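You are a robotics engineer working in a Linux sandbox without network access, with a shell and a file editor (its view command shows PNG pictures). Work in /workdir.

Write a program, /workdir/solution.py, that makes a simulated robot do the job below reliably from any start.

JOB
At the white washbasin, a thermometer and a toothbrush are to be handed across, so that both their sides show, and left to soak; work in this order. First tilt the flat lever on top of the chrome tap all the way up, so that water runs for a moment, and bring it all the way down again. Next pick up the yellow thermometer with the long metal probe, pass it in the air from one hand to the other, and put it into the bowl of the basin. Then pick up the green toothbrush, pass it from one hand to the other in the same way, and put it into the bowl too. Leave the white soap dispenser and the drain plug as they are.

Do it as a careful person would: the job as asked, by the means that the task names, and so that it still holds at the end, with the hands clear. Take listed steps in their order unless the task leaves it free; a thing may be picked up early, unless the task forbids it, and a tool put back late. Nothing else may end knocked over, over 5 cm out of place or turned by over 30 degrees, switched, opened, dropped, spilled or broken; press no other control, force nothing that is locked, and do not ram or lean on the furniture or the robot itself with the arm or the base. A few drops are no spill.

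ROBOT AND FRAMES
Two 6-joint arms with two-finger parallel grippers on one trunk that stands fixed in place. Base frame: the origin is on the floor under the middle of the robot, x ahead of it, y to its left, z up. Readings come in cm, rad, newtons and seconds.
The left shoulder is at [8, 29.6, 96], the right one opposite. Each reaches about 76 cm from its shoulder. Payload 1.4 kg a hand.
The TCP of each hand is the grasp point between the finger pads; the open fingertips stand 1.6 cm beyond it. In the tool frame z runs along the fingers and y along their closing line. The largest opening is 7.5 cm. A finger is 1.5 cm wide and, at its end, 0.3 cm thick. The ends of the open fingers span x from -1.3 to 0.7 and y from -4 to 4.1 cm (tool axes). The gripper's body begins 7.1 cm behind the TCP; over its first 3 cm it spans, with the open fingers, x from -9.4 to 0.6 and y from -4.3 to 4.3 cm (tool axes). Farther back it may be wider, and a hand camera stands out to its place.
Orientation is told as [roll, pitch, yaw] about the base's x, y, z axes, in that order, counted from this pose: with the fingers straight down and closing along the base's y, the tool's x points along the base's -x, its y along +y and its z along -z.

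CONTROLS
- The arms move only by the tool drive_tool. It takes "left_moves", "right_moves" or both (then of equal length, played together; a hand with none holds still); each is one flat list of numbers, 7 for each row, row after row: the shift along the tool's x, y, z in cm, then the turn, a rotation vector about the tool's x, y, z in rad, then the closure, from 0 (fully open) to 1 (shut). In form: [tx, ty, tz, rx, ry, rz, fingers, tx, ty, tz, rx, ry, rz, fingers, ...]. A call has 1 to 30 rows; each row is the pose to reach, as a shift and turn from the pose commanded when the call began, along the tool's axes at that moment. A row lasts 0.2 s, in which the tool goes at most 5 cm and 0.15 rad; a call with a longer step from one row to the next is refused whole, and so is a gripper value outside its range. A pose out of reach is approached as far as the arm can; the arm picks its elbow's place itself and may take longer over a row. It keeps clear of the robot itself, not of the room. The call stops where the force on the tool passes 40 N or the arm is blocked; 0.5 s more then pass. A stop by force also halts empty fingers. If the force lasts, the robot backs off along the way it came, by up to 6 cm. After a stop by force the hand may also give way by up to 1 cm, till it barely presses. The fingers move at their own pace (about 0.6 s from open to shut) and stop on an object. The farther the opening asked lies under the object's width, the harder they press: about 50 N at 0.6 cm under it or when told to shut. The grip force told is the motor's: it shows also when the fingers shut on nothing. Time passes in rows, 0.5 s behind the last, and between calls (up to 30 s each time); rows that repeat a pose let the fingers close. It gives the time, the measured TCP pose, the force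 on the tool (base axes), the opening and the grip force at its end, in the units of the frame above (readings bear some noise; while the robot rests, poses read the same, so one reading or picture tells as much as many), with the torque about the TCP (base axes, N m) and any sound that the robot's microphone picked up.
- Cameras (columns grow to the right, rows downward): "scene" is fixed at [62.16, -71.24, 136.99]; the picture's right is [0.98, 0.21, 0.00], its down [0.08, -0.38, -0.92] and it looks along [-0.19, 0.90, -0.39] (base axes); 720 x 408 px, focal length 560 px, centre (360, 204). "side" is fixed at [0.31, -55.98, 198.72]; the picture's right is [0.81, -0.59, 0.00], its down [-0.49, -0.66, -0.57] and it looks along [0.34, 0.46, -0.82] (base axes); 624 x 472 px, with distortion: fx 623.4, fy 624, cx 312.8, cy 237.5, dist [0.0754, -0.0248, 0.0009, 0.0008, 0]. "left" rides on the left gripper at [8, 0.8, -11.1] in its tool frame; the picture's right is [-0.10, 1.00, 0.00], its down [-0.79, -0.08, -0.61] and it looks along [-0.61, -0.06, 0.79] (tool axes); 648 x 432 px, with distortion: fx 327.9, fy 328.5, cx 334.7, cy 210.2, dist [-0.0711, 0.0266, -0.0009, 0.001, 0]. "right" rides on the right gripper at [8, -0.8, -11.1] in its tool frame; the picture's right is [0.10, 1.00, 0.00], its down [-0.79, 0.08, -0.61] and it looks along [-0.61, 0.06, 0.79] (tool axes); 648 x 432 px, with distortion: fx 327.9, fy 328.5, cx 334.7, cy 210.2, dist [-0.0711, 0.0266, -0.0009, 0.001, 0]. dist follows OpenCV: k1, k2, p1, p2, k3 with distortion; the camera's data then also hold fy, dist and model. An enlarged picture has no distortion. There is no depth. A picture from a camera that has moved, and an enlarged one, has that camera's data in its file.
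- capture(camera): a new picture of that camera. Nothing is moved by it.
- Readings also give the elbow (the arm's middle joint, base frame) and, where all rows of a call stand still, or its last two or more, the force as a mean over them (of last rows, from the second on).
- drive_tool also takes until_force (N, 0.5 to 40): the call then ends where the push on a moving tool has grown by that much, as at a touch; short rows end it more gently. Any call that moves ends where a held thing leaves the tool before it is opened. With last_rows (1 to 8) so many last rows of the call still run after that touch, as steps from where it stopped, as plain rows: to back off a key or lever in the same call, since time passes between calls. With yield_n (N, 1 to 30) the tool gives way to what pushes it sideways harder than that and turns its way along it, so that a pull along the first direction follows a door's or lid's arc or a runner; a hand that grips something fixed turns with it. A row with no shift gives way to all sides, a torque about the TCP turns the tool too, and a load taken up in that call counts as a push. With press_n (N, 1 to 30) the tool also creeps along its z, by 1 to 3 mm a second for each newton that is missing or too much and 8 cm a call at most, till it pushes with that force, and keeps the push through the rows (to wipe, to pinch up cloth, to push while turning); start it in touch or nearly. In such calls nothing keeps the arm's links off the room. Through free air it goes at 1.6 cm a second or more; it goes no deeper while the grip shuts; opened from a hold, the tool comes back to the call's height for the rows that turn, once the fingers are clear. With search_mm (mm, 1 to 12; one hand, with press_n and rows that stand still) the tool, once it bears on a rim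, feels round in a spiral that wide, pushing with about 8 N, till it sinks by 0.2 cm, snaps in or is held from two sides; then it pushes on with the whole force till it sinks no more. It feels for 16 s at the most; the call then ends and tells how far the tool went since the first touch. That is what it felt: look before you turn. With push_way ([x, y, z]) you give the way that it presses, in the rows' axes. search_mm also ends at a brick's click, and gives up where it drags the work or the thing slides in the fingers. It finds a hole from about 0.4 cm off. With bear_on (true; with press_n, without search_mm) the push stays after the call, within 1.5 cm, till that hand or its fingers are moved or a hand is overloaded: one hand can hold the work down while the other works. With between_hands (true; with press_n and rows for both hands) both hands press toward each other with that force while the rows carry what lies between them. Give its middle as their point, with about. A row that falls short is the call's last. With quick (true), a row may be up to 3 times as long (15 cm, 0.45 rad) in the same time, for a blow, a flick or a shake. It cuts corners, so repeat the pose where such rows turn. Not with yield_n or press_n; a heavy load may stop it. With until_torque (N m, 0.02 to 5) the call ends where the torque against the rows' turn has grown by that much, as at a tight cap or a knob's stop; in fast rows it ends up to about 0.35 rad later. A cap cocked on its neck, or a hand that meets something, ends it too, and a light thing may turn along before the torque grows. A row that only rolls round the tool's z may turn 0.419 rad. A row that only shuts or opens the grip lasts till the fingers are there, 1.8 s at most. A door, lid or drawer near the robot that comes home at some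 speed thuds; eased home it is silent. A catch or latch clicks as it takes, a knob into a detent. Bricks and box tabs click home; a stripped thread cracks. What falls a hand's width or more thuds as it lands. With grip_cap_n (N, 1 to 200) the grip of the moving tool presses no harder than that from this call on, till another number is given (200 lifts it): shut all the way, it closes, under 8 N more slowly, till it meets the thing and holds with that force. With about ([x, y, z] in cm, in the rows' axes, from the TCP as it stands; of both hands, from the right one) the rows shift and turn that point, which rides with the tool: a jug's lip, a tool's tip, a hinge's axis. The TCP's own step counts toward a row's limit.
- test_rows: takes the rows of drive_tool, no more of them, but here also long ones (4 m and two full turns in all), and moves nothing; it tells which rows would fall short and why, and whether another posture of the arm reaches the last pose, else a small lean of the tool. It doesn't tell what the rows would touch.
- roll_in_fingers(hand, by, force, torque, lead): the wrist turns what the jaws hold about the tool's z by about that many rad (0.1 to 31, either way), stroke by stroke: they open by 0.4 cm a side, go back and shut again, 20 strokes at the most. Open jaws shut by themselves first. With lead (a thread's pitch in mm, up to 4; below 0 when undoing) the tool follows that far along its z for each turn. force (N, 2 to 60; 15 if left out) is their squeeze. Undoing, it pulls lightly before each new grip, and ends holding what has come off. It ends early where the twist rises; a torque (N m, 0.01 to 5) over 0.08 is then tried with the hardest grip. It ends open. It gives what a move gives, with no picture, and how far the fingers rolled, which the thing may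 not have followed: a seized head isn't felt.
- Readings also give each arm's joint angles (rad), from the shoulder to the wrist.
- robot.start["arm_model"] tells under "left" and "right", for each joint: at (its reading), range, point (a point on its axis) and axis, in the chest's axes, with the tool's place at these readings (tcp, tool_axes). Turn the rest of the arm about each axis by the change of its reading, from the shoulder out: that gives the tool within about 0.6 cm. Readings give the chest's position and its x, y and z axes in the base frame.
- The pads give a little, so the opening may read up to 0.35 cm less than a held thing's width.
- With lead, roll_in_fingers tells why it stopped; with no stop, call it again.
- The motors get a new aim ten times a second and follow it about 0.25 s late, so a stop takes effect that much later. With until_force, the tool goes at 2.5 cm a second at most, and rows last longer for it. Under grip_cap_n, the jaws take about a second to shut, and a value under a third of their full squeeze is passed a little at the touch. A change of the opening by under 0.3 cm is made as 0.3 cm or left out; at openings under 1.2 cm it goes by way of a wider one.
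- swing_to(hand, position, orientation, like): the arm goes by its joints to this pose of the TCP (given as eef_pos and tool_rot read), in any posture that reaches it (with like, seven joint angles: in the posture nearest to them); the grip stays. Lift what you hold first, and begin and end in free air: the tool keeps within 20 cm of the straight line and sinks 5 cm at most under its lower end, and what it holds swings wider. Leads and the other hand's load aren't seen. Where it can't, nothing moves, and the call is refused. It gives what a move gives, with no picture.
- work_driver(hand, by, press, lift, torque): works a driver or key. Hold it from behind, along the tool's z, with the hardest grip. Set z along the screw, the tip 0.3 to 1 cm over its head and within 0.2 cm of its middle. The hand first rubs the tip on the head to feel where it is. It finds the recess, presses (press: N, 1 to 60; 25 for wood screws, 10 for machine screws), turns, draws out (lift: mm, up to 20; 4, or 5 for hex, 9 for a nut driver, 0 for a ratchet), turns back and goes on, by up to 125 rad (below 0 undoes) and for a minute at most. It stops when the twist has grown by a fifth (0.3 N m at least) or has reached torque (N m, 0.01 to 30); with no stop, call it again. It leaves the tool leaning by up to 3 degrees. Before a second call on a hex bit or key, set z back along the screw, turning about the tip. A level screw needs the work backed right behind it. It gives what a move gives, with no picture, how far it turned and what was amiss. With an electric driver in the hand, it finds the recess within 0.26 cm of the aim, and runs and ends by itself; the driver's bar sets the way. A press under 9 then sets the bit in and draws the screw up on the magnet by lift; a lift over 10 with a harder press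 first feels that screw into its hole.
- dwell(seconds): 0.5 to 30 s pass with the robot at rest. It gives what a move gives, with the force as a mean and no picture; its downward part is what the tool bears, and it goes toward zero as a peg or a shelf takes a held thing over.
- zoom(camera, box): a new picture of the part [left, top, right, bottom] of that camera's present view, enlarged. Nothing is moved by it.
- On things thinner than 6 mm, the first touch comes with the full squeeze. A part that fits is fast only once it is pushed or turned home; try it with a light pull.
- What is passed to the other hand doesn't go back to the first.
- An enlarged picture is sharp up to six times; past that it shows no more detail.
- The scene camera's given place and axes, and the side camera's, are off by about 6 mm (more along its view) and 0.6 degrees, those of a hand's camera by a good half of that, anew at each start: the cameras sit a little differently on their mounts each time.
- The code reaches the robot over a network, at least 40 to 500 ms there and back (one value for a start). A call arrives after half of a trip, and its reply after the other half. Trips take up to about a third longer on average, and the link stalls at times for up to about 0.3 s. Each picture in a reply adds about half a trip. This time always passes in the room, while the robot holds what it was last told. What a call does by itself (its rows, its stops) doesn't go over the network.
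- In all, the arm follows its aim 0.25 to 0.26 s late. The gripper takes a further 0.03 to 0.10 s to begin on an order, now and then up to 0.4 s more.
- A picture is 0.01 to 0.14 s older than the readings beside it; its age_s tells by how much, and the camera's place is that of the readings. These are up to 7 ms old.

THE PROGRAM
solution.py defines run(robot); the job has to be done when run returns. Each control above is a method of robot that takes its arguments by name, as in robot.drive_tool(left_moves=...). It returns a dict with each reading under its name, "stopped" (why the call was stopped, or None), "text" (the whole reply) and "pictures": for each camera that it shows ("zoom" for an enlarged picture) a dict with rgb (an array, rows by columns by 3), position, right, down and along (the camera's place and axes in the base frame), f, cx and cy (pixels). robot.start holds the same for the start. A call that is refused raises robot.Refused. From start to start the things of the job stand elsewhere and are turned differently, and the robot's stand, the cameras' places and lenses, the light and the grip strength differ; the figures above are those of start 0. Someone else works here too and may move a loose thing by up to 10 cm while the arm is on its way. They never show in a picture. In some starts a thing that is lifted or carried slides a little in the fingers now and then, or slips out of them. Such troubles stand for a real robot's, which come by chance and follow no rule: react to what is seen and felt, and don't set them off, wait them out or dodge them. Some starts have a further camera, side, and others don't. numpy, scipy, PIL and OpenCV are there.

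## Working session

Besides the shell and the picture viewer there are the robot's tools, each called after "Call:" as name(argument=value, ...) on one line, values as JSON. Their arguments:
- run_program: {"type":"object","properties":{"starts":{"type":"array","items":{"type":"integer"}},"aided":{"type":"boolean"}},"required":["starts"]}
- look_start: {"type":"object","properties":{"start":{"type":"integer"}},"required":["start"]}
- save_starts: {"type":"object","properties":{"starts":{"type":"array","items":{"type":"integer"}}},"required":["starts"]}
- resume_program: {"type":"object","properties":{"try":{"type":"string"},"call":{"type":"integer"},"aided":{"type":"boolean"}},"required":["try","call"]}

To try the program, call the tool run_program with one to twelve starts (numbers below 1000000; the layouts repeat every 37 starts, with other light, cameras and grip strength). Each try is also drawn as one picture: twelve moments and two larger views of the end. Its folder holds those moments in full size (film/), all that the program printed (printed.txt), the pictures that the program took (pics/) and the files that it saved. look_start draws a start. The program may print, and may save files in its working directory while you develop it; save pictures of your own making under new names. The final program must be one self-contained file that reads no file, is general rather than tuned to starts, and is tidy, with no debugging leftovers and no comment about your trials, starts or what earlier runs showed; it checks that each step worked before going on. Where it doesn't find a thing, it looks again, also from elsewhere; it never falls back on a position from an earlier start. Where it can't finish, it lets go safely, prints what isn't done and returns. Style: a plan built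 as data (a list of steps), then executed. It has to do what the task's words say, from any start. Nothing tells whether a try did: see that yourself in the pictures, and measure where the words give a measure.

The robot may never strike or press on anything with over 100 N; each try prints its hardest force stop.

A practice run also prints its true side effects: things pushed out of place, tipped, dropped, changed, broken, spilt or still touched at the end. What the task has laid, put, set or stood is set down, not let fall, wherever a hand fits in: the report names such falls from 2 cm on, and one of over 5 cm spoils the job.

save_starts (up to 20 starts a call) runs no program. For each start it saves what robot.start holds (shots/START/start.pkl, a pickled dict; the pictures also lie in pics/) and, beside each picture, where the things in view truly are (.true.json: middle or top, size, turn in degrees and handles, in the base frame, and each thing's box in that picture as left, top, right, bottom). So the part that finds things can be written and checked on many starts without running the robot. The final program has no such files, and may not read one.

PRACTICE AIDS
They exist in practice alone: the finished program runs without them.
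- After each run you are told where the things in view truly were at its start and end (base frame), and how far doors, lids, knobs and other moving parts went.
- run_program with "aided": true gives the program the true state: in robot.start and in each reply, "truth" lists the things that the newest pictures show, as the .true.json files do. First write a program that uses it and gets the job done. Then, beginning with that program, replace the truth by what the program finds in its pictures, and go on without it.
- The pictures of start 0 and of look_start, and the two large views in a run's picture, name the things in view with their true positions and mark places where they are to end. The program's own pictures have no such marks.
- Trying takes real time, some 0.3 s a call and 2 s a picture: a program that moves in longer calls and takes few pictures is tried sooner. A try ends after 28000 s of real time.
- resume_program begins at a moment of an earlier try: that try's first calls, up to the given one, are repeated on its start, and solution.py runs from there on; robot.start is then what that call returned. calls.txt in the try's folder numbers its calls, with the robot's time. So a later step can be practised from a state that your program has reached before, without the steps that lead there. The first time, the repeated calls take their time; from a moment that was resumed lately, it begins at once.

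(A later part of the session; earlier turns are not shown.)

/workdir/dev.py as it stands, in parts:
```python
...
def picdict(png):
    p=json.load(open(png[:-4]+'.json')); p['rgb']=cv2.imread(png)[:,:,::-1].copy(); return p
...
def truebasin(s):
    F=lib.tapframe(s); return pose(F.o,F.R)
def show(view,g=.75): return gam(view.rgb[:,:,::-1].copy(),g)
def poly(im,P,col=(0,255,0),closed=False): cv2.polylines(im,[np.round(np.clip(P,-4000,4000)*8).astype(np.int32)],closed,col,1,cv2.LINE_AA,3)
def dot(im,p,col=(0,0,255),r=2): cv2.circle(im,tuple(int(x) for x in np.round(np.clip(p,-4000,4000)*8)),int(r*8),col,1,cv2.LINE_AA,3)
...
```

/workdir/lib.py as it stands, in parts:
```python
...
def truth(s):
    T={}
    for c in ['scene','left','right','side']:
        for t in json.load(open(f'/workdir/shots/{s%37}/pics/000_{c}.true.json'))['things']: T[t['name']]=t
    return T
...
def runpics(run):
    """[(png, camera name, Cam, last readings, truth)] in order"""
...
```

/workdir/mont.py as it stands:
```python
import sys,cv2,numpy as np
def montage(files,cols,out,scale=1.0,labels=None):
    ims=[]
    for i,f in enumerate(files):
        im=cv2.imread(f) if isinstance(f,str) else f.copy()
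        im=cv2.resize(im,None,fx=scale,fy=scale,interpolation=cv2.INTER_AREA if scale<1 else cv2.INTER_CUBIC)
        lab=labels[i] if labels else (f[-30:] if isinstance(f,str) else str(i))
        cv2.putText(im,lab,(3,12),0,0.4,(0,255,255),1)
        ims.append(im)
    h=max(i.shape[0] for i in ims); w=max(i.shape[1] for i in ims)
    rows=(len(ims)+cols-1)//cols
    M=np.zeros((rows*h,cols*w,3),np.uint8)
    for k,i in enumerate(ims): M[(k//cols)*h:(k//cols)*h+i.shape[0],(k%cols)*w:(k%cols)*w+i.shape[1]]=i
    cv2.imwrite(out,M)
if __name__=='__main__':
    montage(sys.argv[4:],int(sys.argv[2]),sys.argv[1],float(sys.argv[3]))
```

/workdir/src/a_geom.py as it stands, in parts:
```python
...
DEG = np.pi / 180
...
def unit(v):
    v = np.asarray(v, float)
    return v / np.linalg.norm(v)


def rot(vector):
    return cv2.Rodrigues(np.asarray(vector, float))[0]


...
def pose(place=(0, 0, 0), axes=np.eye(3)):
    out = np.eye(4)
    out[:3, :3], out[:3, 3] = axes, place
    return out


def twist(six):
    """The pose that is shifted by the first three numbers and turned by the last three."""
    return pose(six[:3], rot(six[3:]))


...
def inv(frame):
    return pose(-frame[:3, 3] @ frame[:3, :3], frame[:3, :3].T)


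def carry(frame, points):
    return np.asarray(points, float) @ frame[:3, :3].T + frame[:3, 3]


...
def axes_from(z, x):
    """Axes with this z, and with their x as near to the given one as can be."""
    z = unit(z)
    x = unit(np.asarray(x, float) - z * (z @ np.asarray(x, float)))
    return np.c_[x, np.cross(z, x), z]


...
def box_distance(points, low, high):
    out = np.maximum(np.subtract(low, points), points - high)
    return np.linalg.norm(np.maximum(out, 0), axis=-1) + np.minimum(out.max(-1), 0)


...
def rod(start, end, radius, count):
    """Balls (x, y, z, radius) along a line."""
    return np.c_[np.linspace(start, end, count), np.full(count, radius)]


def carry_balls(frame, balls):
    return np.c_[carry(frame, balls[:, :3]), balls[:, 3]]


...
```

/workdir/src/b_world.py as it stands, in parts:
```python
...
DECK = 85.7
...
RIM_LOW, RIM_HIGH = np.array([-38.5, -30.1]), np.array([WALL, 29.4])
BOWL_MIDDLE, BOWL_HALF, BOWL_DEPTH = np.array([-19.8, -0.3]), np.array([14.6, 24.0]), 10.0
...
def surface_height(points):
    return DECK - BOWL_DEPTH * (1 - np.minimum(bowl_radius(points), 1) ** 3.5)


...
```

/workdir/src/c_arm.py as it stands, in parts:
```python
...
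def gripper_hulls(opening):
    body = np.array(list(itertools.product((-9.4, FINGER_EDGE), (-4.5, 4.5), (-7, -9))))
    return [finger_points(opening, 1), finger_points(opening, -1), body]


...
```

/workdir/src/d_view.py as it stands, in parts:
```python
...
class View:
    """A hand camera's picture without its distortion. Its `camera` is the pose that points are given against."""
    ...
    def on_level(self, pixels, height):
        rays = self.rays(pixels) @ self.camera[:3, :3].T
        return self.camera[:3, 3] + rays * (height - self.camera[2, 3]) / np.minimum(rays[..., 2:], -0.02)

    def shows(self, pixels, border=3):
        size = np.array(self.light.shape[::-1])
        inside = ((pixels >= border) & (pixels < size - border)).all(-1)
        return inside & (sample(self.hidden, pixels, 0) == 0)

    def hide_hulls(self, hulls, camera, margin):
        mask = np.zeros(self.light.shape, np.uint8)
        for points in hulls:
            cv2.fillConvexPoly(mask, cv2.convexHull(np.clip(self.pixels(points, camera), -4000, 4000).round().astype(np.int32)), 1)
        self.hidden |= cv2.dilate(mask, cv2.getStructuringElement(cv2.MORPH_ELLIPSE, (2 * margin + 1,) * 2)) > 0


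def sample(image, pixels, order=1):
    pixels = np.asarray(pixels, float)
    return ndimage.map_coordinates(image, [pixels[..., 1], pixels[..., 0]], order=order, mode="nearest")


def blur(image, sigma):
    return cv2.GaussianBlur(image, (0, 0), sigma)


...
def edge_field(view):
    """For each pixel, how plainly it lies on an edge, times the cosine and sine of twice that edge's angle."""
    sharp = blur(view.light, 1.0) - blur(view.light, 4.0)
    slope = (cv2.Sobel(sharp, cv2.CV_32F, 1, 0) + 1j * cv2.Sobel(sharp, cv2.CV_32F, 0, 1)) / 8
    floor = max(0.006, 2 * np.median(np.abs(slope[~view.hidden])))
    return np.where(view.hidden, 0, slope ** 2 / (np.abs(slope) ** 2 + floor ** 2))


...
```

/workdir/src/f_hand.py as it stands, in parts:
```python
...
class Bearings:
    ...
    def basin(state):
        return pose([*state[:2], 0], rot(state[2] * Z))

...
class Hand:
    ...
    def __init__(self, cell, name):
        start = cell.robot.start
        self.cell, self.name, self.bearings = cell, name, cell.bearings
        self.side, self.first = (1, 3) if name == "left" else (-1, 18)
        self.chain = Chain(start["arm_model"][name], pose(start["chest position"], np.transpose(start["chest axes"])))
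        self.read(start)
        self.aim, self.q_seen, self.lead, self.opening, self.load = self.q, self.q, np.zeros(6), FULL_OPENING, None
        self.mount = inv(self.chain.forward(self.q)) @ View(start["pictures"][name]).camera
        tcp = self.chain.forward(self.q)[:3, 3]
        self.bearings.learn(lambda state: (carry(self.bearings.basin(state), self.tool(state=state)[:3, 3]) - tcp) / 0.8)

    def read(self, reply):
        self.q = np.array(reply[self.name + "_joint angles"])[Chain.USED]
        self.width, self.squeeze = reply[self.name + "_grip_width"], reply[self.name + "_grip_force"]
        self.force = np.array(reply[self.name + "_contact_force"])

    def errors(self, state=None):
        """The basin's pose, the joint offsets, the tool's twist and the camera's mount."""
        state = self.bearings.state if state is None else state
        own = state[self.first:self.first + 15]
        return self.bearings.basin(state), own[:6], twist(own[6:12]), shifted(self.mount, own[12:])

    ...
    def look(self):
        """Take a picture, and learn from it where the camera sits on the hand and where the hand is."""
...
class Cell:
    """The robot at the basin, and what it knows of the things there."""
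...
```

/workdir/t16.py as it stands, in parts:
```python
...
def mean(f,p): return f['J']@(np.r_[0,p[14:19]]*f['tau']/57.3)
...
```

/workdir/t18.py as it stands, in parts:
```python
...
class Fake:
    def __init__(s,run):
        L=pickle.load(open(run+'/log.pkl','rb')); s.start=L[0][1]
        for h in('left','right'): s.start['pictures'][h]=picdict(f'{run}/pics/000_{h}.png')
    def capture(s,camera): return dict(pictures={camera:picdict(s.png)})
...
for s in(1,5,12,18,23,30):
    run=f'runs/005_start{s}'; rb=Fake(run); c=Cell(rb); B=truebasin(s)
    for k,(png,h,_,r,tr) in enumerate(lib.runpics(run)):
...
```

Call:
run_program(starts=[5,12], aided=true)

```text
start 5: the program crashed; ended at 63 s after 44 calls; force stops 0; side effects: none; picture: runs/007_start5/film.png
truly, at the start (base frame, cm): basin tap lever middle [65.4, 1.8, 100.6], turned to -0.0 degrees (shut 0.0, open 28.0); bath thermometer middle [60.1, 11.2, 86.3], turned -37.0 degrees; washbasin middle [55.2, -8.9, 79.8], turned 45.0 degrees; toothbrush middle [53.9, 9.0, 86.6], turned 135.0 degrees; bath thermometer button middle [53.7, 16.1, 87.3], slid to -0.0 (shut 0.0, open 0.3); toilet roll middle [38.9, 28.3, 67.7], turned 45.0 degrees; washstand upper drawer middle [46.8, -17.2, 67.9], slid to 0.0 (shut 0.0, open 26.0); flush plate small button middle [31.8, 43.7, 103.8], slid to -0.0 (shut 0.0, open 0.3); pop-up plug middle [55.5, -11.0, 77.7], slid to 0.0 (shut 0.0, open 1.4); flush plate large button middle [24.9, 50.5, 103.8], slid to -0.0 (shut 0.0, open 0.3); basin tap collar middle [66.6, 3.0, 98.9], turned to -0.0 degrees (shut -45.0, open 45.0)
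truly, at the end (base frame, cm): basin tap lever middle [65.4, 1.8, 100.6], turned to -0.0 degrees (shut 0.0, open 28.0); bath thermometer middle [60.1, 11.2, 86.3], turned -37.0 degrees; washbasin middle [55.2, -8.9, 79.8], turned 45.0 degrees; toothbrush middle [53.9, 9.0, 86.6], turned 135.0 degrees; pop-up plug middle [55.5, -11.0, 77.7], slid to 0.0 (shut 0.0, open 1.4); washstand upper drawer middle [46.8, -17.2, 67.9], slid to 0.0 (shut 0.0, open 26.0); bath thermometer button middle [53.7, 16.1, 87.3], slid to -0.0 (shut 0.0, open 0.3); toilet roll middle [38.9, 28.3, 67.7], turned 45.0 degrees; flush plate small button middle [31.8, 43.7, 103.8], slid to -0.0 (shut 0.0, open 0.3); basin tap collar middle [66.6, 3.0, 98.9], turned to -0.0 degrees (shut -45.0, open 45.0); flush plate large button middle [24.9, 50.5, 103.8], slid to -0.0 (shut 0.0, open 0.3); washstand lower drawer middle [48.6, -15.4, 41.9], slid to 0.0 (shut 0.0, open 34.0)
truly, parts that move: basin tap lever turns from 0 (shut) to 28 (open) degrees: -0 at the start, -0 to 28 on the way, -0 at the end; bath thermometer button slides from 0 (shut) to 3 (open) mm: -0 at the start, -0 to -0 on the way, -0 at the end; washstand upper drawer slides from 0 (shut) to 260 (open) mm: 0 at the start, 0 to 0 on the way, 0 at the end; flush plate small button slides from 0 (shut) to 3 (open) mm: -0 at the start, -0 to -0 on the way, -0 at the end; pop-up plug slides from 0 (shut) to 14 (open) mm: 0 at the start, 0 to 0 on the way, 0 at the end; flush plate large button slides from 0 (shut) to 3 (open) mm: -0 at the start, -0 to -0 on the way, -0 at the end; basin tap collar turns from -45 (shut) to 45 (open) degrees: -0 at the start, -0 to -0 on the way, -0 at the end; white hand soap dispenser pump slides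 from 0 (shut) to 14 (open) mm: -0 at the start, -0 to -0 on the way, -0 at the end
Traceback (most recent call last):
  File "solution.py", line 829, in run
    try: go(robot)
         ~~^^^^^^^
  File "solution.py", line 854, in go
    h.slide(shifted(h.tool(),max(0,89-h.tool()[2,3])*Z),step=3,push=np.zeros(3)); h.slide(at(min(z+5,89)),step=3); h.look(); h.settle(at(min(z+4,88)))
    ~~~~~~~^^^^^^^^^^^^^^^^^^^^^^^^^^^^^^^^^^^^^^^^^^^^^^^^^^^^^^^^^^^^^^^^^^^^^
  File "solution.py", line 655, in slide
    return self.drive(path[1:], **options)
           ~~~~~~~~~~^^^^^^^^^^^^^^^^^^^^^
  File "solution.py", line 629, in drive
    reply = self.cell.call("drive_tool", **{self.name + "_moves": rows})
  File "solution.py", line 813, in call
    reply = _call(self, control, **arguments)
  File "solution.py", line 735, in call
    reply = getattr(self.robot, control)(**arguments)
Refused: row 1 steps farther than a row can; nothing moved

start 12: the program ran to its end; ended at 115 s after 68 calls; force stops 1, the hardest at 52 N; side effects: none; picture: runs/007_start12/film.png
truly, at the start (base frame, cm): basin tap lever middle [68.9, -1.8, 100.6], turned to -0.0 degrees (shut 0.0, open 28.0); bath thermometer middle [64.8, 7.5, 86.3], turned -22.0 degrees; washbasin middle [58.8, -12.4, 79.8], turned 45.0 degrees; toothbrush middle [56.7, 6.3, 86.6], turned 135.0 degrees; toilet roll middle [42.4, 24.7, 67.7], turned 45.0 degrees; bath thermometer button middle [57.4, 10.5, 87.3], slid to -0.0 (shut 0.0, open 0.3); flush plate small button middle [35.3, 40.1, 103.8], slid to -0.0 (shut 0.0, open 0.3); washstand upper drawer middle [50.3, -20.8, 67.9], slid to 0.0 (shut 0.0, open 26.0); pop-up plug middle [59.0, -14.5, 77.7], slid to 0.0 (shut 0.0,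 open 1.4); flush plate large button middle [28.5, 47.0, 103.8], slid to -0.0 (shut 0.0, open 0.3); basin tap collar middle [70.1, -0.6, 98.9], turned to -0.0 degrees (shut -45.0, open 45.0)
truly, at the end (base frame, cm): basin tap lever middle [68.9, -1.8, 100.6], turned to -0.0 degrees (shut 0.0, open 28.0); bath thermometer middle [64.8, 7.5, 86.3], turned -22.0 degrees; washbasin middle [58.8, -12.4, 79.8], turned 45.0 degrees; toothbrush middle [56.7, 6.3, 86.6], turned 135.0 degrees; pop-up plug middle [59.0, -14.5, 77.6], slid to 0.01 (shut 0.0, open 1.4); washstand upper drawer middle [50.3, -20.8, 67.9], slid to 0.0 (shut 0.0, open 26.0); toilet roll middle [42.4, 24.7, 67.7], turned 45.0 degrees; bath thermometer button middle [57.4, 10.5, 87.3], slid to -0.0 (shut 0.0, open 0.3); flush plate small button middle [35.3, 40.1, 103.8], slid to -0.0 (shut 0.0, open 0.3); basin tap collar middle [70.1, -0.6, 98.9], turned to -0.1 degrees (shut -45.0, open 45.0); flush plate large button middle [28.5, 47.0, 103.8], slid to -0.0 (shut 0.0, open 0.3); hand soap dispenser middle [89.0, -16.6, 92.9], turned 45.0 degrees; white hand soap dispenser pump middle [89.8, -17.1, 102.7], slid to -0.0 (shut 0.0, open 1.4); bath towel middle [89.3, -39.1, 75.2], its own corners [[79.7, -33.0, 12.5], [96.8, -44.2, 15.4], [97.5, -43.5, 77.0], [84.4, -29.3, 80.0]], 4% lying open; washstand lower drawer middle [52.1, -19.0, 41.9], slid to 0.0 (shut 0.0, open 34.0)
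truly, parts that move: basin tap lever turns from 0 (shut) to 28 (open) degrees: -0 at the start, -0 to 28 on the way, -0 at the end; bath thermometer button slides from 0 (shut) to 3 (open) mm: -0 at the start, -0 to -0 on the way, -0 at the end; flush plate small button slides from 0 (shut) to 3 (open) mm: -0 at the start, -0 to -0 on the way, -0 at the end; washstand upper drawer slides from 0 (shut) to 260 (open) mm: 0 at the start, 0 to 0 on the way, 0 at the end; pop-up plug slides from 0 (shut) to 14 (open) mm: 0 at the start, 0 to 0.1 on the way, 0.1 at the end; flush plate large button slides from 0 (shut) to 3 (open) mm: -0 at the start, -0 to -0 on the way, -0 at the end; basin tap collar turns from -45 (shut) to 45 (open) degrees: -0 at the start, -0.1 to -0 on the way, -0.1 at the end; white hand soap dispenser pump slides from 0 (shut) to 14 (open) mm: -0 at the start, -0 to -0 on the way, -0 at the end
```

```bash
cd /workdir && cat runs/007_start5/dbg.txt | cut -c1-170; cat runs/007_start12/dbg.txt | grep -v "stops so far: 1'\]$" | cut -c1-230
```

```text
look 3 right 12346 37 at [-33.4   -2.41 105.66] step [ 0.37 -2.38  0.02] [0.94 0.85 1.39]
True
look 5 right 123567 54 at [-14.5    0.24 102.57] step [-0.2   0.23 -0.03] [-0.32 -1.29  0.74]
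[-0.02 -0.1   0.1 ] [-5.23  0.45  0.4 ]
push [1.09 0.   2.25] est 17.5 true 17.0 0.0 F [-5.94  0.6  -3.1 ] p [ -6.2   -0.12 104.37] rot [ 0.4   1.34 -0.49] None
push [1.88 0.   3.53] est 25.9 true 24.6 -0.0 F [-4.24  0.02 -4.8 ] p [ -5.94  -0.1  105.35] rot [ 0.02  0.79 -0.26] None
push [2.58 0.   4.86] est 30.4 true 28.0 -0.0 F [-3.68  0.02 -6.  ] p [ -5.79  -0.08 105.87] rot [-0.18 -0.31 -0.07] None
push [3.29 0.   6.18] est 30.6 true 28.0 -0.0 F [-6.99  2.23 -7.3 ] p [ -5.75   0.04 105.87] rot [-0.18 -0.31  0.04] None
True
push [-0.4   0.   -2.47] est 23.2 true 24.8 -0.0 F [-0.21  1.06  4.1 ] p [ -7.08   0.06 103.68] rot [-1.57 -3.48  0.54] None
push [ 0.  0. -4.] est -2.3 true -0.0 -0.0 F [-0.91  1.07  5.3 ] p [ -7.5    0.   100.22] rot [ 0.12 -0.17  0.07] None
push [ 0.   0.  -5.5] est -2.2 true -0.0 -0.0 F [1.84 0.7  4.5 ] p [ -7.54   0.02 100.24] rot [ 0.01 -0.01  0.11] None
True
push [0. 0. 0.] est -7.1 true -0.0 -0.0 F [ 0.35  0.07 -1.4 ] p [ -7.67  -0.08 100.66] rot [ 0.02  0.37 -0.03] None
look 25 right 123567 55 at [-15.16   0.5  102.93] step [-0.42 -0.02  0.11] [-0.1  -0.25  0.1 ]
-0.0 [ 0.17  0.5  -0.14]
True
look 27 right 025 25 at [-24.58   2.05  93.96] step [ 0.44  0.03 -0.15] [ 0.17 -0.04 -0.34]
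look 30 right 0 12 at [-20.42   4.04  82.32] step [0. 0. 0.] [0. 0. 0.]
   ! 31 None ['the right forearm leant on something, up to 5 N']
   ! 32 None ['the right forearm leant on something, up to 5 N']
   ! 33 None ['the right forearm leant on something, up to 7 N']
   ! 34 None ['the right forearm leant on something, up to 13 N']
PROBE -20 4 tip [-19.2    3.62  79.96] guess 75.7 F [-1.83  1.    7.  ]
   ! 35 None ['the right forearm leant on something, up to 12 N']
look 37 right 012 31 at [-18.72   7.72  85.13] step [0.01 0.06 0.01] [-0.25  0.16  0.26]
PROBE -20 8 tip [-20.     7.84  75.77] guess 75.9 F [-5.85  2.94  7.2 ]
look 3 right 123456 51 at [-33.36   2.42 105.71] step [ 0.38  2.51 -0.12] [-0.78  0.62  0.19]
True
look 5 right 123567 56 at [-14.33  -0.15 102.52] step [0.34 0.32 0.04] [-0.92 -0.03 -0.33]
[0.08 0.18 0.02] [-4.45  1.36 -0.4 ]
push [1.07 0.   2.26] est 18.1 true 16.6 -0.0 F [-5.65  1.29 -4.3 ] p [ -6.19   0.11 104.43] rot [ 0.77  1.48 -0.33] None
push [1.88 0.   3.53] est 24.6 true 23.3 -0.0 F [-7.07  1.58 -4.4 ] p [ -5.91   0.09 105.16] rot [ 0.16  0.89 -0.06] None
push [2.58 0.   4.86] est 30.5 true 28.0 -0.1 F [-4.17  0.37 -4.4 ] p [ -5.74   0.05 105.84] rot [-0.07 -0.06  0.01] None
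   ! 15 stopped in row 4 (right hand): the arm was blocked (hand on something outside); the commanded pose is now the measured one ['stops so far: 1', 'stopped in row 4 (right hand): the arm was blocked (hand on something outside)
push [3.29 0.   6.18] est 21.4 true 28.0 -0.1 F [ 0.57  0.14 -1.  ] p [ -5.98   0.09 104.78] rot [ 1.12  1.97 -0.13] stopped in row 4 (right hand): the arm was blocked (hand on something outside); the commanded pose is now the mea
   ! 17 stopped in row 14 (right hand): the arm was blocked (hand on something outside); the commanded pose is now the measured one ['stops so far: 2', 'stopped in row 14 (right hand): the arm was blocked (hand on something outsid
push [3.91 0.   7.55] est 21.7 true 27.4 -0.1 F [-0.71  0.14 -0.4 ] p [ -6.04  -0.11 104.81] rot [ 0.7   0.91 -0.19] stopped in row 14 (right hand): the arm was blocked (hand on something outside); the commanded pose is now the me
   ! 19 stopped in row 14 (right hand): the arm was blocked (hand on something outside); the commanded pose is now the measured one ['stops so far: 3', 'stopped in row 14 (right hand): the arm was blocked (hand on something outsid
push [3.95 0.   7.52] est 21.2 true 28.0 -0.1 F [-1.48  1.21 -0.7 ] p [ -6.02  -0.06 104.75] rot [ 0.47  1.25 -0.58] stopped in row 14 (right hand): the arm was blocked (hand on something outside); the commanded pose is now the me
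   ! 21 stopped in row 14 (right hand): the arm was blocked (hand on something outside); the commanded pose is now the measured one ['stops so far: 4', 'stopped in row 14 (right hand): the arm was blocked (hand on something outsid
push [3.89 0.   7.56] est 24.7 true 28.0 -0.1 F [-1.41  0.99 -0.4 ] p [ -6.05  -0.27 105.2 ] rot [ 0.52  0.55 -0.36] stopped in row 14 (right hand): the arm was blocked (hand on something outside); the commanded pose is now the me
False
   ! 23 None ['stops so far: 4']
push [-0.19  0.   -2.49] est 15.4 true 16.3 -0.1 F [-0.35 -0.07  4.5 ] p [ -7.15  -0.19 102.44] rot [-1.42 -2.61  0.08] None
   ! 25 None ['stops so far: 4']
push [ 0.  0. -4.] est 0.2 true 2.0 -0.1 F [0.64 0.21 4.9 ] p [ -7.33  -0.21 100.53] rot [-0.34 -0.75  0.34] None
   ! 27 None ['stops so far: 4']
push [ 0.   0.  -5.5] est -2.0 true -0.0 -0.1 F [ 2.33 -0.5   4.1 ] p [ -7.3    0.06 100.27] rot [-0.27 -0.34  0.29] None
   ! 29 None ['stops so far: 4']
push [ 0.  0. -7.] est -2.6 true -0.0 -0.1 F [ 4.09 -2.14  6.5 ] p [ -7.39  -0.07 100.18] rot [-0.07 -0.33  0.01] None
True
   ! 31 None ['stops so far: 4']
push [0. 0. 0.] est -3.5 true -0.0 -0.1 F [ 3.74 -1.92 -2.2 ] p [ -7.36  -0.22 101.15] rot [-0.72 -0.63  0.02] None
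   ! 33 None ['stops so far: 4']
look 34 right 123567 58 at [-15.1    0.59 103.2 ] step [-0.4  -0.11  0.17] [ 0.11 -0.19  0.09]
-0.0 [0.23 0.59 0.13]
   ! 35 None ['stops so far: 4']
True
look 36 right 025 34 at [-23.84   1.9   94.26] step [ 0.4   0.08 -0.05] [0.13 0.02 0.02]
   ! 37 None ['stops so far: 4']
   ! 38 None ['stops so far: 4']
look 39 right 025 29 at [-19.35   4.05  90.18] step [ 0.33 -0.36 -0.34] [0.35 0.14 0.43]
   ! 40 stopped in row 5 (right hand): the force on the tool passed its limit at 52 N (the readings are from after the stop); the commanded pose is now the measured one ['stops so far: 5, the hardest at 52 N', 'stopped in row 5 (r
PROBE -13 6 tip [-20.08   4.65  88.66] guess 76.5 F [-1.06  0.09  2.5 ]
unreachable -11 6
unreachable -9 6
unreachable -7.5 6
   ! 41 None ['stops so far: 5, the hardest at 52 N']
   ! 42 None ['stops so far: 5, the hardest at 52 N']
look 43 right 12 15 at [-12.6   12.94  83.68] step [-0.19  0.24  0.19] [-0.08  0.16 -0.24]
   ! 44 None ['stops so far: 5, the hardest at 52 N']
   ! 45 None ['stops so far: 5, the hardest at 52 N']
   ! 46 None ['stops so far: 5, the hardest at 52 N']
   ! 47 None ['stops so far: 5, the hardest at 52 N']
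   ! 48 None ['stops so far: 5, the hardest at 52 N']
   ! 49 None ['stops so far: 5, the hardest at 52 N']
PROBE -13 13 tip [-12.79  13.09  76.84] guess 77.5 F [ 2.4  -0.31  6.1 ]
unreachable -10 13
   ! 50 None ['stops so far: 5, the hardest at 52 N']
   ! 51 None ['stops so far: 5, the hardest at 52 N']
look 52 right 123 22 at [-13.51  18.1   86.52] step [-0.06 -0.01  0.06] [-0.06  0.23 -0.07]
   ! 53 None ['stops so far: 5, the hardest at 52 N']
   ! 54 None ['stops so far: 5, the hardest at 52 N']
   ! 55 None ['stops so far: 5, the hardest at 52 N']
   ! 56 None ['stops so far: 5, the hardest at 52 N']
   ! 57 None ['stops so far: 5, the hardest at 52 N']
   ! 58 None ['stops so far: 5, the hardest at 52 N']
PROBE -13 18 tip [-13.02  18.2   78.02] guess 80.0 F [-2.27 -0.25  8.8 ]
unreachable -20 -8
unreachable -20 -12
unreachable -20 -15
unreachable -20 -18
unreachable -20 -21
unreachable -27 -10
   ! 59 None ['stops so far: 5, the hardest at 52 N']
   ! 60 None ['stops so far: 5, the hardest at 52 N']
look 61 right  0 at [-23.62  -2.15  82.5 ] step [0. 0. 0.] [0. 0. 0.]
   ! 62 None ['stops so far: 5, the hardest at 52 N']
   ! 63 None ['stops so far: 5, the hardest at 52 N']
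   ! 64 None ['stops so far: 5, the hardest at 52 N']
   ! 65 None ['stops so far: 5, the hardest at 52 N']
   ! 66 None ['stops so far: 5, the hardest at 52 N']
   ! 67 None ['stops so far: 5, the hardest at 52 N']
PROBE -24 -2 tip [-24.05  -1.96  75.65] guess 75.8 F [ 5.74 -4.04  5.6 ]
unreachable -27 -16
   ! 68 None ['stops so far: 5, the hardest at 52 N']
```

```bash
cd /workdir
cat > src/g_things.py <<'E'


# ---------------------------------------------------------------- the things

class Thing:
    """A coloured handle with a thin tail. Its frame lies in the handle's middle, with x towards the tail."""

    def __init__(self, name, hues, half, rounding, tail, reach, bed):
        self.name, self.hues, self.half, self.rounding = name, hues, np.array(half), rounding
        self.tail, self.reach, self.bed = tail, reach, bed
        self.pose, self.holder, self.grip = None, None, None

    def balls(self, frame):
        length, width, height = self.half
        sides = [rod([height - length, y, 0], [length - height, y, 0], height, 9) for y in {height - width, width - height}]
        return carry_balls(frame, np.concatenate([*sides, rod([length, 0, 0], [length + self.tail[0], 0, 0], self.tail[1], 9)]))

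    def outlines(self, view):
        """The outlines of the patches that have the handle's colour, the largest first."""
        colours = blur(view.rgb.astype(np.float32), 1.0)
        plain = colours[~view.hidden]
        plain = plain[np.ptp(plain, axis=1) < 0.2 * plain.max(1)]
        colours /= np.median(plain, axis=0) if len(plain) > 1000 else colours.mean()
        hue, saturation, value = cv2.split(cv2.cvtColor(colours, cv2.COLOR_RGB2HSV))
        mask = (hue > self.hues[0]) & (hue < self.hues[1]) & (saturation > 0.3) & (value > 0.2)
        mask = cv2.morphologyEx(mask.astype(np.uint8), cv2.MORPH_OPEN, np.ones((3, 3), np.uint8))
        outlines = sorted(cv2.findContours(mask, cv2.RETR_EXTERNAL, cv2.CHAIN_APPROX_NONE)[0], key=cv2.contourArea, reverse=True)
        return [outline[:, 0].astype(float) for outline in outlines[:8] if cv2.contourArea(outline) > 40]

    def grazing(self, frame, view, pixels):
        """By how much the rays through these pixels pass outside the handle (below 0: through it)."""
        camera = inv(frame) @ view.camera
        rays, eye = view.rays(pixels) @ camera[:3, :3].T, camera[:3, 3]
        nearest = -(rays[:, 1:] @ eye[1:]) / np.maximum((rays[:, 1:] ** 2).sum(1), 1e-3)
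        points = eye + rays[:, None] * (nearest[:, None] + np.linspace(-2.5, 2.5, 41))[..., None]
        return box_distance(points, self.rounding - self.half, self.half - self.rounding).min(1) - self.rounding

    def fit(self, guess, slack, sights):
        """The pose near a guess at which the handle has these outlines, and the share of them that it explains.

        The slack is how far the guess may be off along and about its axes. Sights are pairs of a view and outline pixels.
        """
        def gaps(six):
            return np.concatenate([self.grazing(guess @ twist(six), view, pixels) for view, pixels in sights])

        def misses(six, scale):
            gap = gaps(six) / scale
            soft = np.where(gap < 0, -np.sqrt(np.log1p(gap ** 2)), np.sqrt(4 * np.log1p(gap ** 2 / 4)))
            return np.r_[soft * np.sqrt(40 * len(sights) / len(soft)), six / slack]

        six = np.zeros(6)
        for scale in (0.5, 0.2, 0.08):
            six = least_squares(misses, six, args=(scale,), x_scale=slack, diff_step=1e-3, max_nfev=15).x
        return guess @ twist(six), np.mean(np.abs(gaps(six)) < 0.17)

    def near(self, view, frame, outlines, within):
        """The free-standing outline pixels of those patches that lie about the handle at this pose."""
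        close = [outline for outline in outlines if np.median(self.grazing(frame, view, outline)) < within]
        pixels = np.concatenate(close) if close else np.zeros((0, 2))
        pixels = pixels[view.shows(pixels)]
        return pixels[::1 + len(pixels) // 160]

    def tail_signs(self, view, frame):
        """How plainly edges run on from each end of the handle (the frame's +x end, then its -x end); nan where it is hidden."""
        signs = []
        for way in (1, -1):
            steps = np.outer(way * (self.half[0] + np.linspace(0.8, self.tail[0] - 0.5, 30)), X)
            run = complex(*np.diff(view.pixels(carry(frame, steps[[0, 3]])), axis=0)[0])
            along = blur((view.edges * -np.conj(run / abs(run)) ** 2).real.astype(np.float32), 0.7)
            pixels = np.array([view.pixels(carry(frame, steps + np.outer(y + lean * np.linspace(0, 1, 30), Y)))
                               for y in np.linspace(-1, 1, 9) * (self.tail[1] + 0.15) for lean in (-0.3, 0, 0.3)])
            shown = view.shows(pixels).all(0)
            signs.append(sample(along, pixels)[:, shown].mean(1).max() if shown.sum() > 6 else np.nan)
        return signs

    def lying(self, view):
        """The thing's pose, if this view shows it lying on the basin or in the bowl, and how sure its tail's side is."""
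        outlines = self.outlines(view)
        for outline in outlines:
            points = on_basin(view, outline, self.half[2])
            if np.isnan(points).mean() > 0.3:
                continue
            points = points[~np.isnan(points[:, 0])]
            middle = points.mean(0)
            way = np.linalg.svd((points - middle) * [1, 1, 0], full_matrices=False)[2][0]
            frame = self.resting(middle, way)
            for within in (0.6, 0.3):
                flat = surface_height(self.balls(frame)[:, :3]).min() > DECK - 0.5
                slack = np.array([4, 2, 0.15, 3 * DEG, 1 * DEG, 0.5] if flat else [4, 2, 0.6, 15 * DEG, 8 * DEG, 0.5])
                pixels = self.near(view, frame, outlines, within)
                if len(pixels) < 20:
                    break
                frame, explained = self.fit(self.resting(frame[:3, 3], frame[:3, 0]), slack, [(view, pixels)])
            else:
                spanned = np.ptp(carry(inv(frame), view.on_level(pixels, frame[2, 3]))[:, 0]) / (2 * self.half[0])
                if explained > 0.55 and spanned > 0.45:
                    ahead, behind = np.nan_to_num(self.tail_signs(view, frame), nan=0.3)
                    view.fit = explained, spanned, ahead, behind, pixels
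                    return frame @ twist(np.pi * np.eye(6)[5] * (behind > ahead)), abs(ahead - behind), spanned
        return None

    def resting(self, middle, way):
        """The pose of the handle when it lies on the basin at this place and along this way."""
        ends = middle + np.outer([-1, 1], unit(way * [1, 1, 0])) * self.half[0]
        ends[:, 2] = np.maximum(surface_height(ends), surface_height(middle) - 0.5 * (surface_height(middle) < DECK - 1)) + self.half[2]
        across = unit(np.cross(Z, ends[1] - ends[0]))
        return pose(ends.mean(0), axes_from(np.cross(ends[1] - ends[0], across), ends[1] - ends[0]))


def on_basin(view, pixels, lift):
    """Where the rays through these pixels come within the lift of the basin's surface; nan where they miss the basin."""
    tracks = np.stack([view.on_level(pixels, height + lift) for height in np.linspace(DECK, DECK - BOWL_DEPTH, 60)], 1)
    first = np.argmax(tracks[..., 2] - lift < surface_height(tracks) + 0.1, axis=1)
    points = tracks[np.arange(len(tracks)), first]
    points[((tracks[:, 0, :2] < RIM_LOW - 1) | (tracks[:, 0, :2] > RIM_HIGH + 1)).any(1)] = np.nan
    return points


def the_things():
    return {"thermometer": Thing("thermometer", (44, 72), (4.35, 1.3, 0.7), 0.5, (10.1, 0.2), 2.2, None),
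            "toothbrush": Thing("toothbrush", (85, 150), (6.0, 0.6, 0.6), 0.55, (5.9, 0.6), 2.5, None)}
E
cat > t21.py <<'E'
from dev import *
import sys
class Fake:
    def __init__(s,run):
        L=pickle.load(open(run+'/log.pkl','rb')); s.start=L[0][1]
        for h in('left','right'): s.start['pictures'][h]=picdict(f'{run}/pics/000_{h}.png')
    def capture(s,camera): return dict(pictures={camera:picdict(s.png)})
if not os.path.exists('views.pkl'):
  V=[]
  for s in(1,5,12,18,23,30):
    run=f'runs/005_start{s}'; rb=Fake(run); c=Cell(rb)
    for k,(png,h,_,r,tr) in enumerate(lib.runpics(run)):
        if k==5 or k>10: continue
        H=getattr(c,h); H.read(r); rb.png=png; v=H.look()
        if k in(1,6,7,8,9,10): V.append((s,k,png,v.camera,H.width,H.errors()[3]))
  pickle.dump(V,open('views.pkl','wb'))
ims=[]; E={}
for s,k,png,cam,w,mount in pickle.load(open('views.pkl','rb')):
    v=View(picdict(png)); v.camera=cam; v.hide_hulls(gripper_hulls(w),mount,7); v.edges=edge_field(v); B=inv(truebasin(s)); T=lib.truth(s); im=show(v); line=f'{s} {k}'
    for n,t in the_things().items():
        tt=T['bath thermometer' if n[1]=='h' else 'toothbrush']; c=carry(B,tt['centre']); a=B[:3,:3]@rot(tt['yaw']*DEG*Z)@X; t0=time.time(); r=t.lying(v)
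        if r is None: line+=' | none'+' '*52; continue
        f=r[0]; sg=np.sign(f[:3,0]@a); d=f[:3,3]-c; b=np.cross(Z,a); e=np.r_[d@a*sg,d@b,d[2],np.arcsin(f[:3,0]@b*sg)/DEG]
        line+=f' | {sg:+.0f} '+' '.join(f'{x:5.2f}' for x in e)+' ; '+' '.join(f'{x:4.2f}' for x in v.fit[:4])+f' {time.time()-t0:.1f}s'
        for p in v.fit[4][::3]: dot(im,p,(0,0,255),.5)
        poly(im,v.pixels(carry(f,[[-t.half[0],0,0],[t.half[0]+t.tail[0],0,0]])),(255,0,0))
    print(line); ims.append(im[:300])
montage(ims[:18],3,'v/a.png',.9); montage(ims[18:],3,'v/b.png',.9)
E
python3 t21.py
```

```text
1 1 | none                                                     | none                                                    
1 6 | +1 -6.15 -0.27  0.09  0.42 ; 0.60 1.24 0.05 0.30 0.2s | none                                                    
1 7 | +1 -6.07 -0.20 -0.07  0.53 ; 0.61 1.17 0.25 0.81 0.2s | +1 -3.75  0.24 -0.35 -1.39 ; 0.56 1.07 0.11 0.83 0.3s
1 8 | +1 -5.93 -0.21 -0.07  0.69 ; 0.63 1.24 0.30 0.59 0.2s | none                                                    
1 9 | +1 -5.88 -0.10 -0.13  0.23 ; 0.63 1.18 0.24 0.88 0.3s | -1  3.25  0.33 -0.34 -1.50 ; 0.59 1.09 0.30 0.30 0.3s
1 10 | none                                                     | none                                                    
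5 1 | none                                                     | none                                                    
5 6 | none                                                     | none                                                    
5 7 | +1 -4.72  0.13 -0.25  0.17 ; 1.00 1.09 0.44 0.04 0.2s | +1 -3.55  0.08 -0.37 -0.27 ; 0.57 1.03 0.14 0.87 0.3s
5 8 | +1 -4.77  0.09 -0.26  0.21 ; 1.00 1.12 0.50 0.08 0.3s | none                                                    
5 9 | none                                                     | -1  3.24  0.25 -0.31 -0.21 ; 0.58 1.08 0.30 0.30 0.4s
5 10 | +1 -5.04  0.26 -0.13 -0.18 ; 1.00 1.03 0.63 0.30 0.3s | +1 -3.30  0.09 -0.35 -1.14 ; 0.55 1.12 0.21 0.92 0.3s
12 1 | none                                                     | none                                                    
12 6 | none                                                     | none                                                    
12 7 | +1 -4.50 -0.08 -0.29 -0.79 ; 0.96 1.08 0.54 -0.04 0.3s | none                                                    
12 8 | +1 -4.34 -0.12 -0.32 -0.94 ; 0.99 1.14 0.55 0.05 0.2s | none                                                    
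12 9 | none                                                     | none                                                    
12 10 | +1 -4.66  0.15 -0.20 -0.03 ; 1.00 1.14 0.48 0.30 0.3s | none                                                    
18 1 | none                                                     | none                                                    
18 6 | none                                                     | +1 -2.18  0.29 -0.28  0.06 ; 0.55 1.08 0.17 0.16 0.3s
18 7 | none                                                     | +1 -2.74  0.39 -0.35  0.62 ; 0.55 1.05 0.46 0.05 0.3s
18 8 | +1 -5.65 -0.29 -0.14  0.92 ; 0.56 1.22 0.61 0.84 0.2s | +1 -2.72 -0.06 -0.34 -1.66 ; 0.69 1.08 0.30 -0.02 0.4s
18 9 | +1 -5.74 -0.18 -0.28  0.12 ; 0.91 1.17 0.46 0.89 0.3s | none                                                    
18 10 | none                                                     | +1 -2.65  0.25 -0.33  0.55 ; 0.59 1.11 0.52 0.02 0.4s
23 1 | +1 -5.39  0.52 -0.10  0.28 ; 0.57 1.00 -0.11 0.86 0.4s | +1 -2.55  0.17 -0.23  0.52 ; 0.55 1.03 0.39 0.06 0.3s
23 6 | +1 -4.75  0.26 -0.07  0.63 ; 0.64 1.14 0.66 0.30 0.3s | none                                                    
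23 7 | +1 -4.72  0.29 -0.34  0.64 ; 1.00 1.07 0.78 0.30 0.4s | -1  4.15 -0.19 -0.29  2.90 ; 0.74 0.72 0.30 0.30 0.3s
23 8 | +1 -5.08  0.06 -0.16  0.54 ; 1.00 1.10 0.61 0.30 0.2s | none                                                    
23 9 | none                                                     | none                                                    
23 10 | none                                                     | none                                                    
30 1 | none                                                     | none                                                    
30 6 | +1 -4.78 -0.34  0.08 -1.15 ; 0.96 0.56 0.00 0.74 0.1s | +1 -2.71  0.27 -0.30  1.31 ; 0.57 1.08 0.42 -0.09 0.3s
30 7 | +1 -5.21 -0.16 -0.06  1.95 ; 0.56 1.08 -0.02 0.91 0.3s | none                                                    
30 8 | +1 -5.19 -0.23 -0.07  2.15 ; 0.56 1.12 -0.17 0.90 0.3s | +1  1.16 -0.06 -2.79  0.94 ; 1.00 0.61 0.89 0.30 0.3s
30 9 | +1 -9.51 -0.18 -0.08  1.41 ; 0.58 0.65 -0.15 0.30 0.3s | none                                                    
30 10 | +1 -5.12 -0.19 -0.08  0.57 ; 0.59 1.04 0.09 0.30 0.3s | none                                                    
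```

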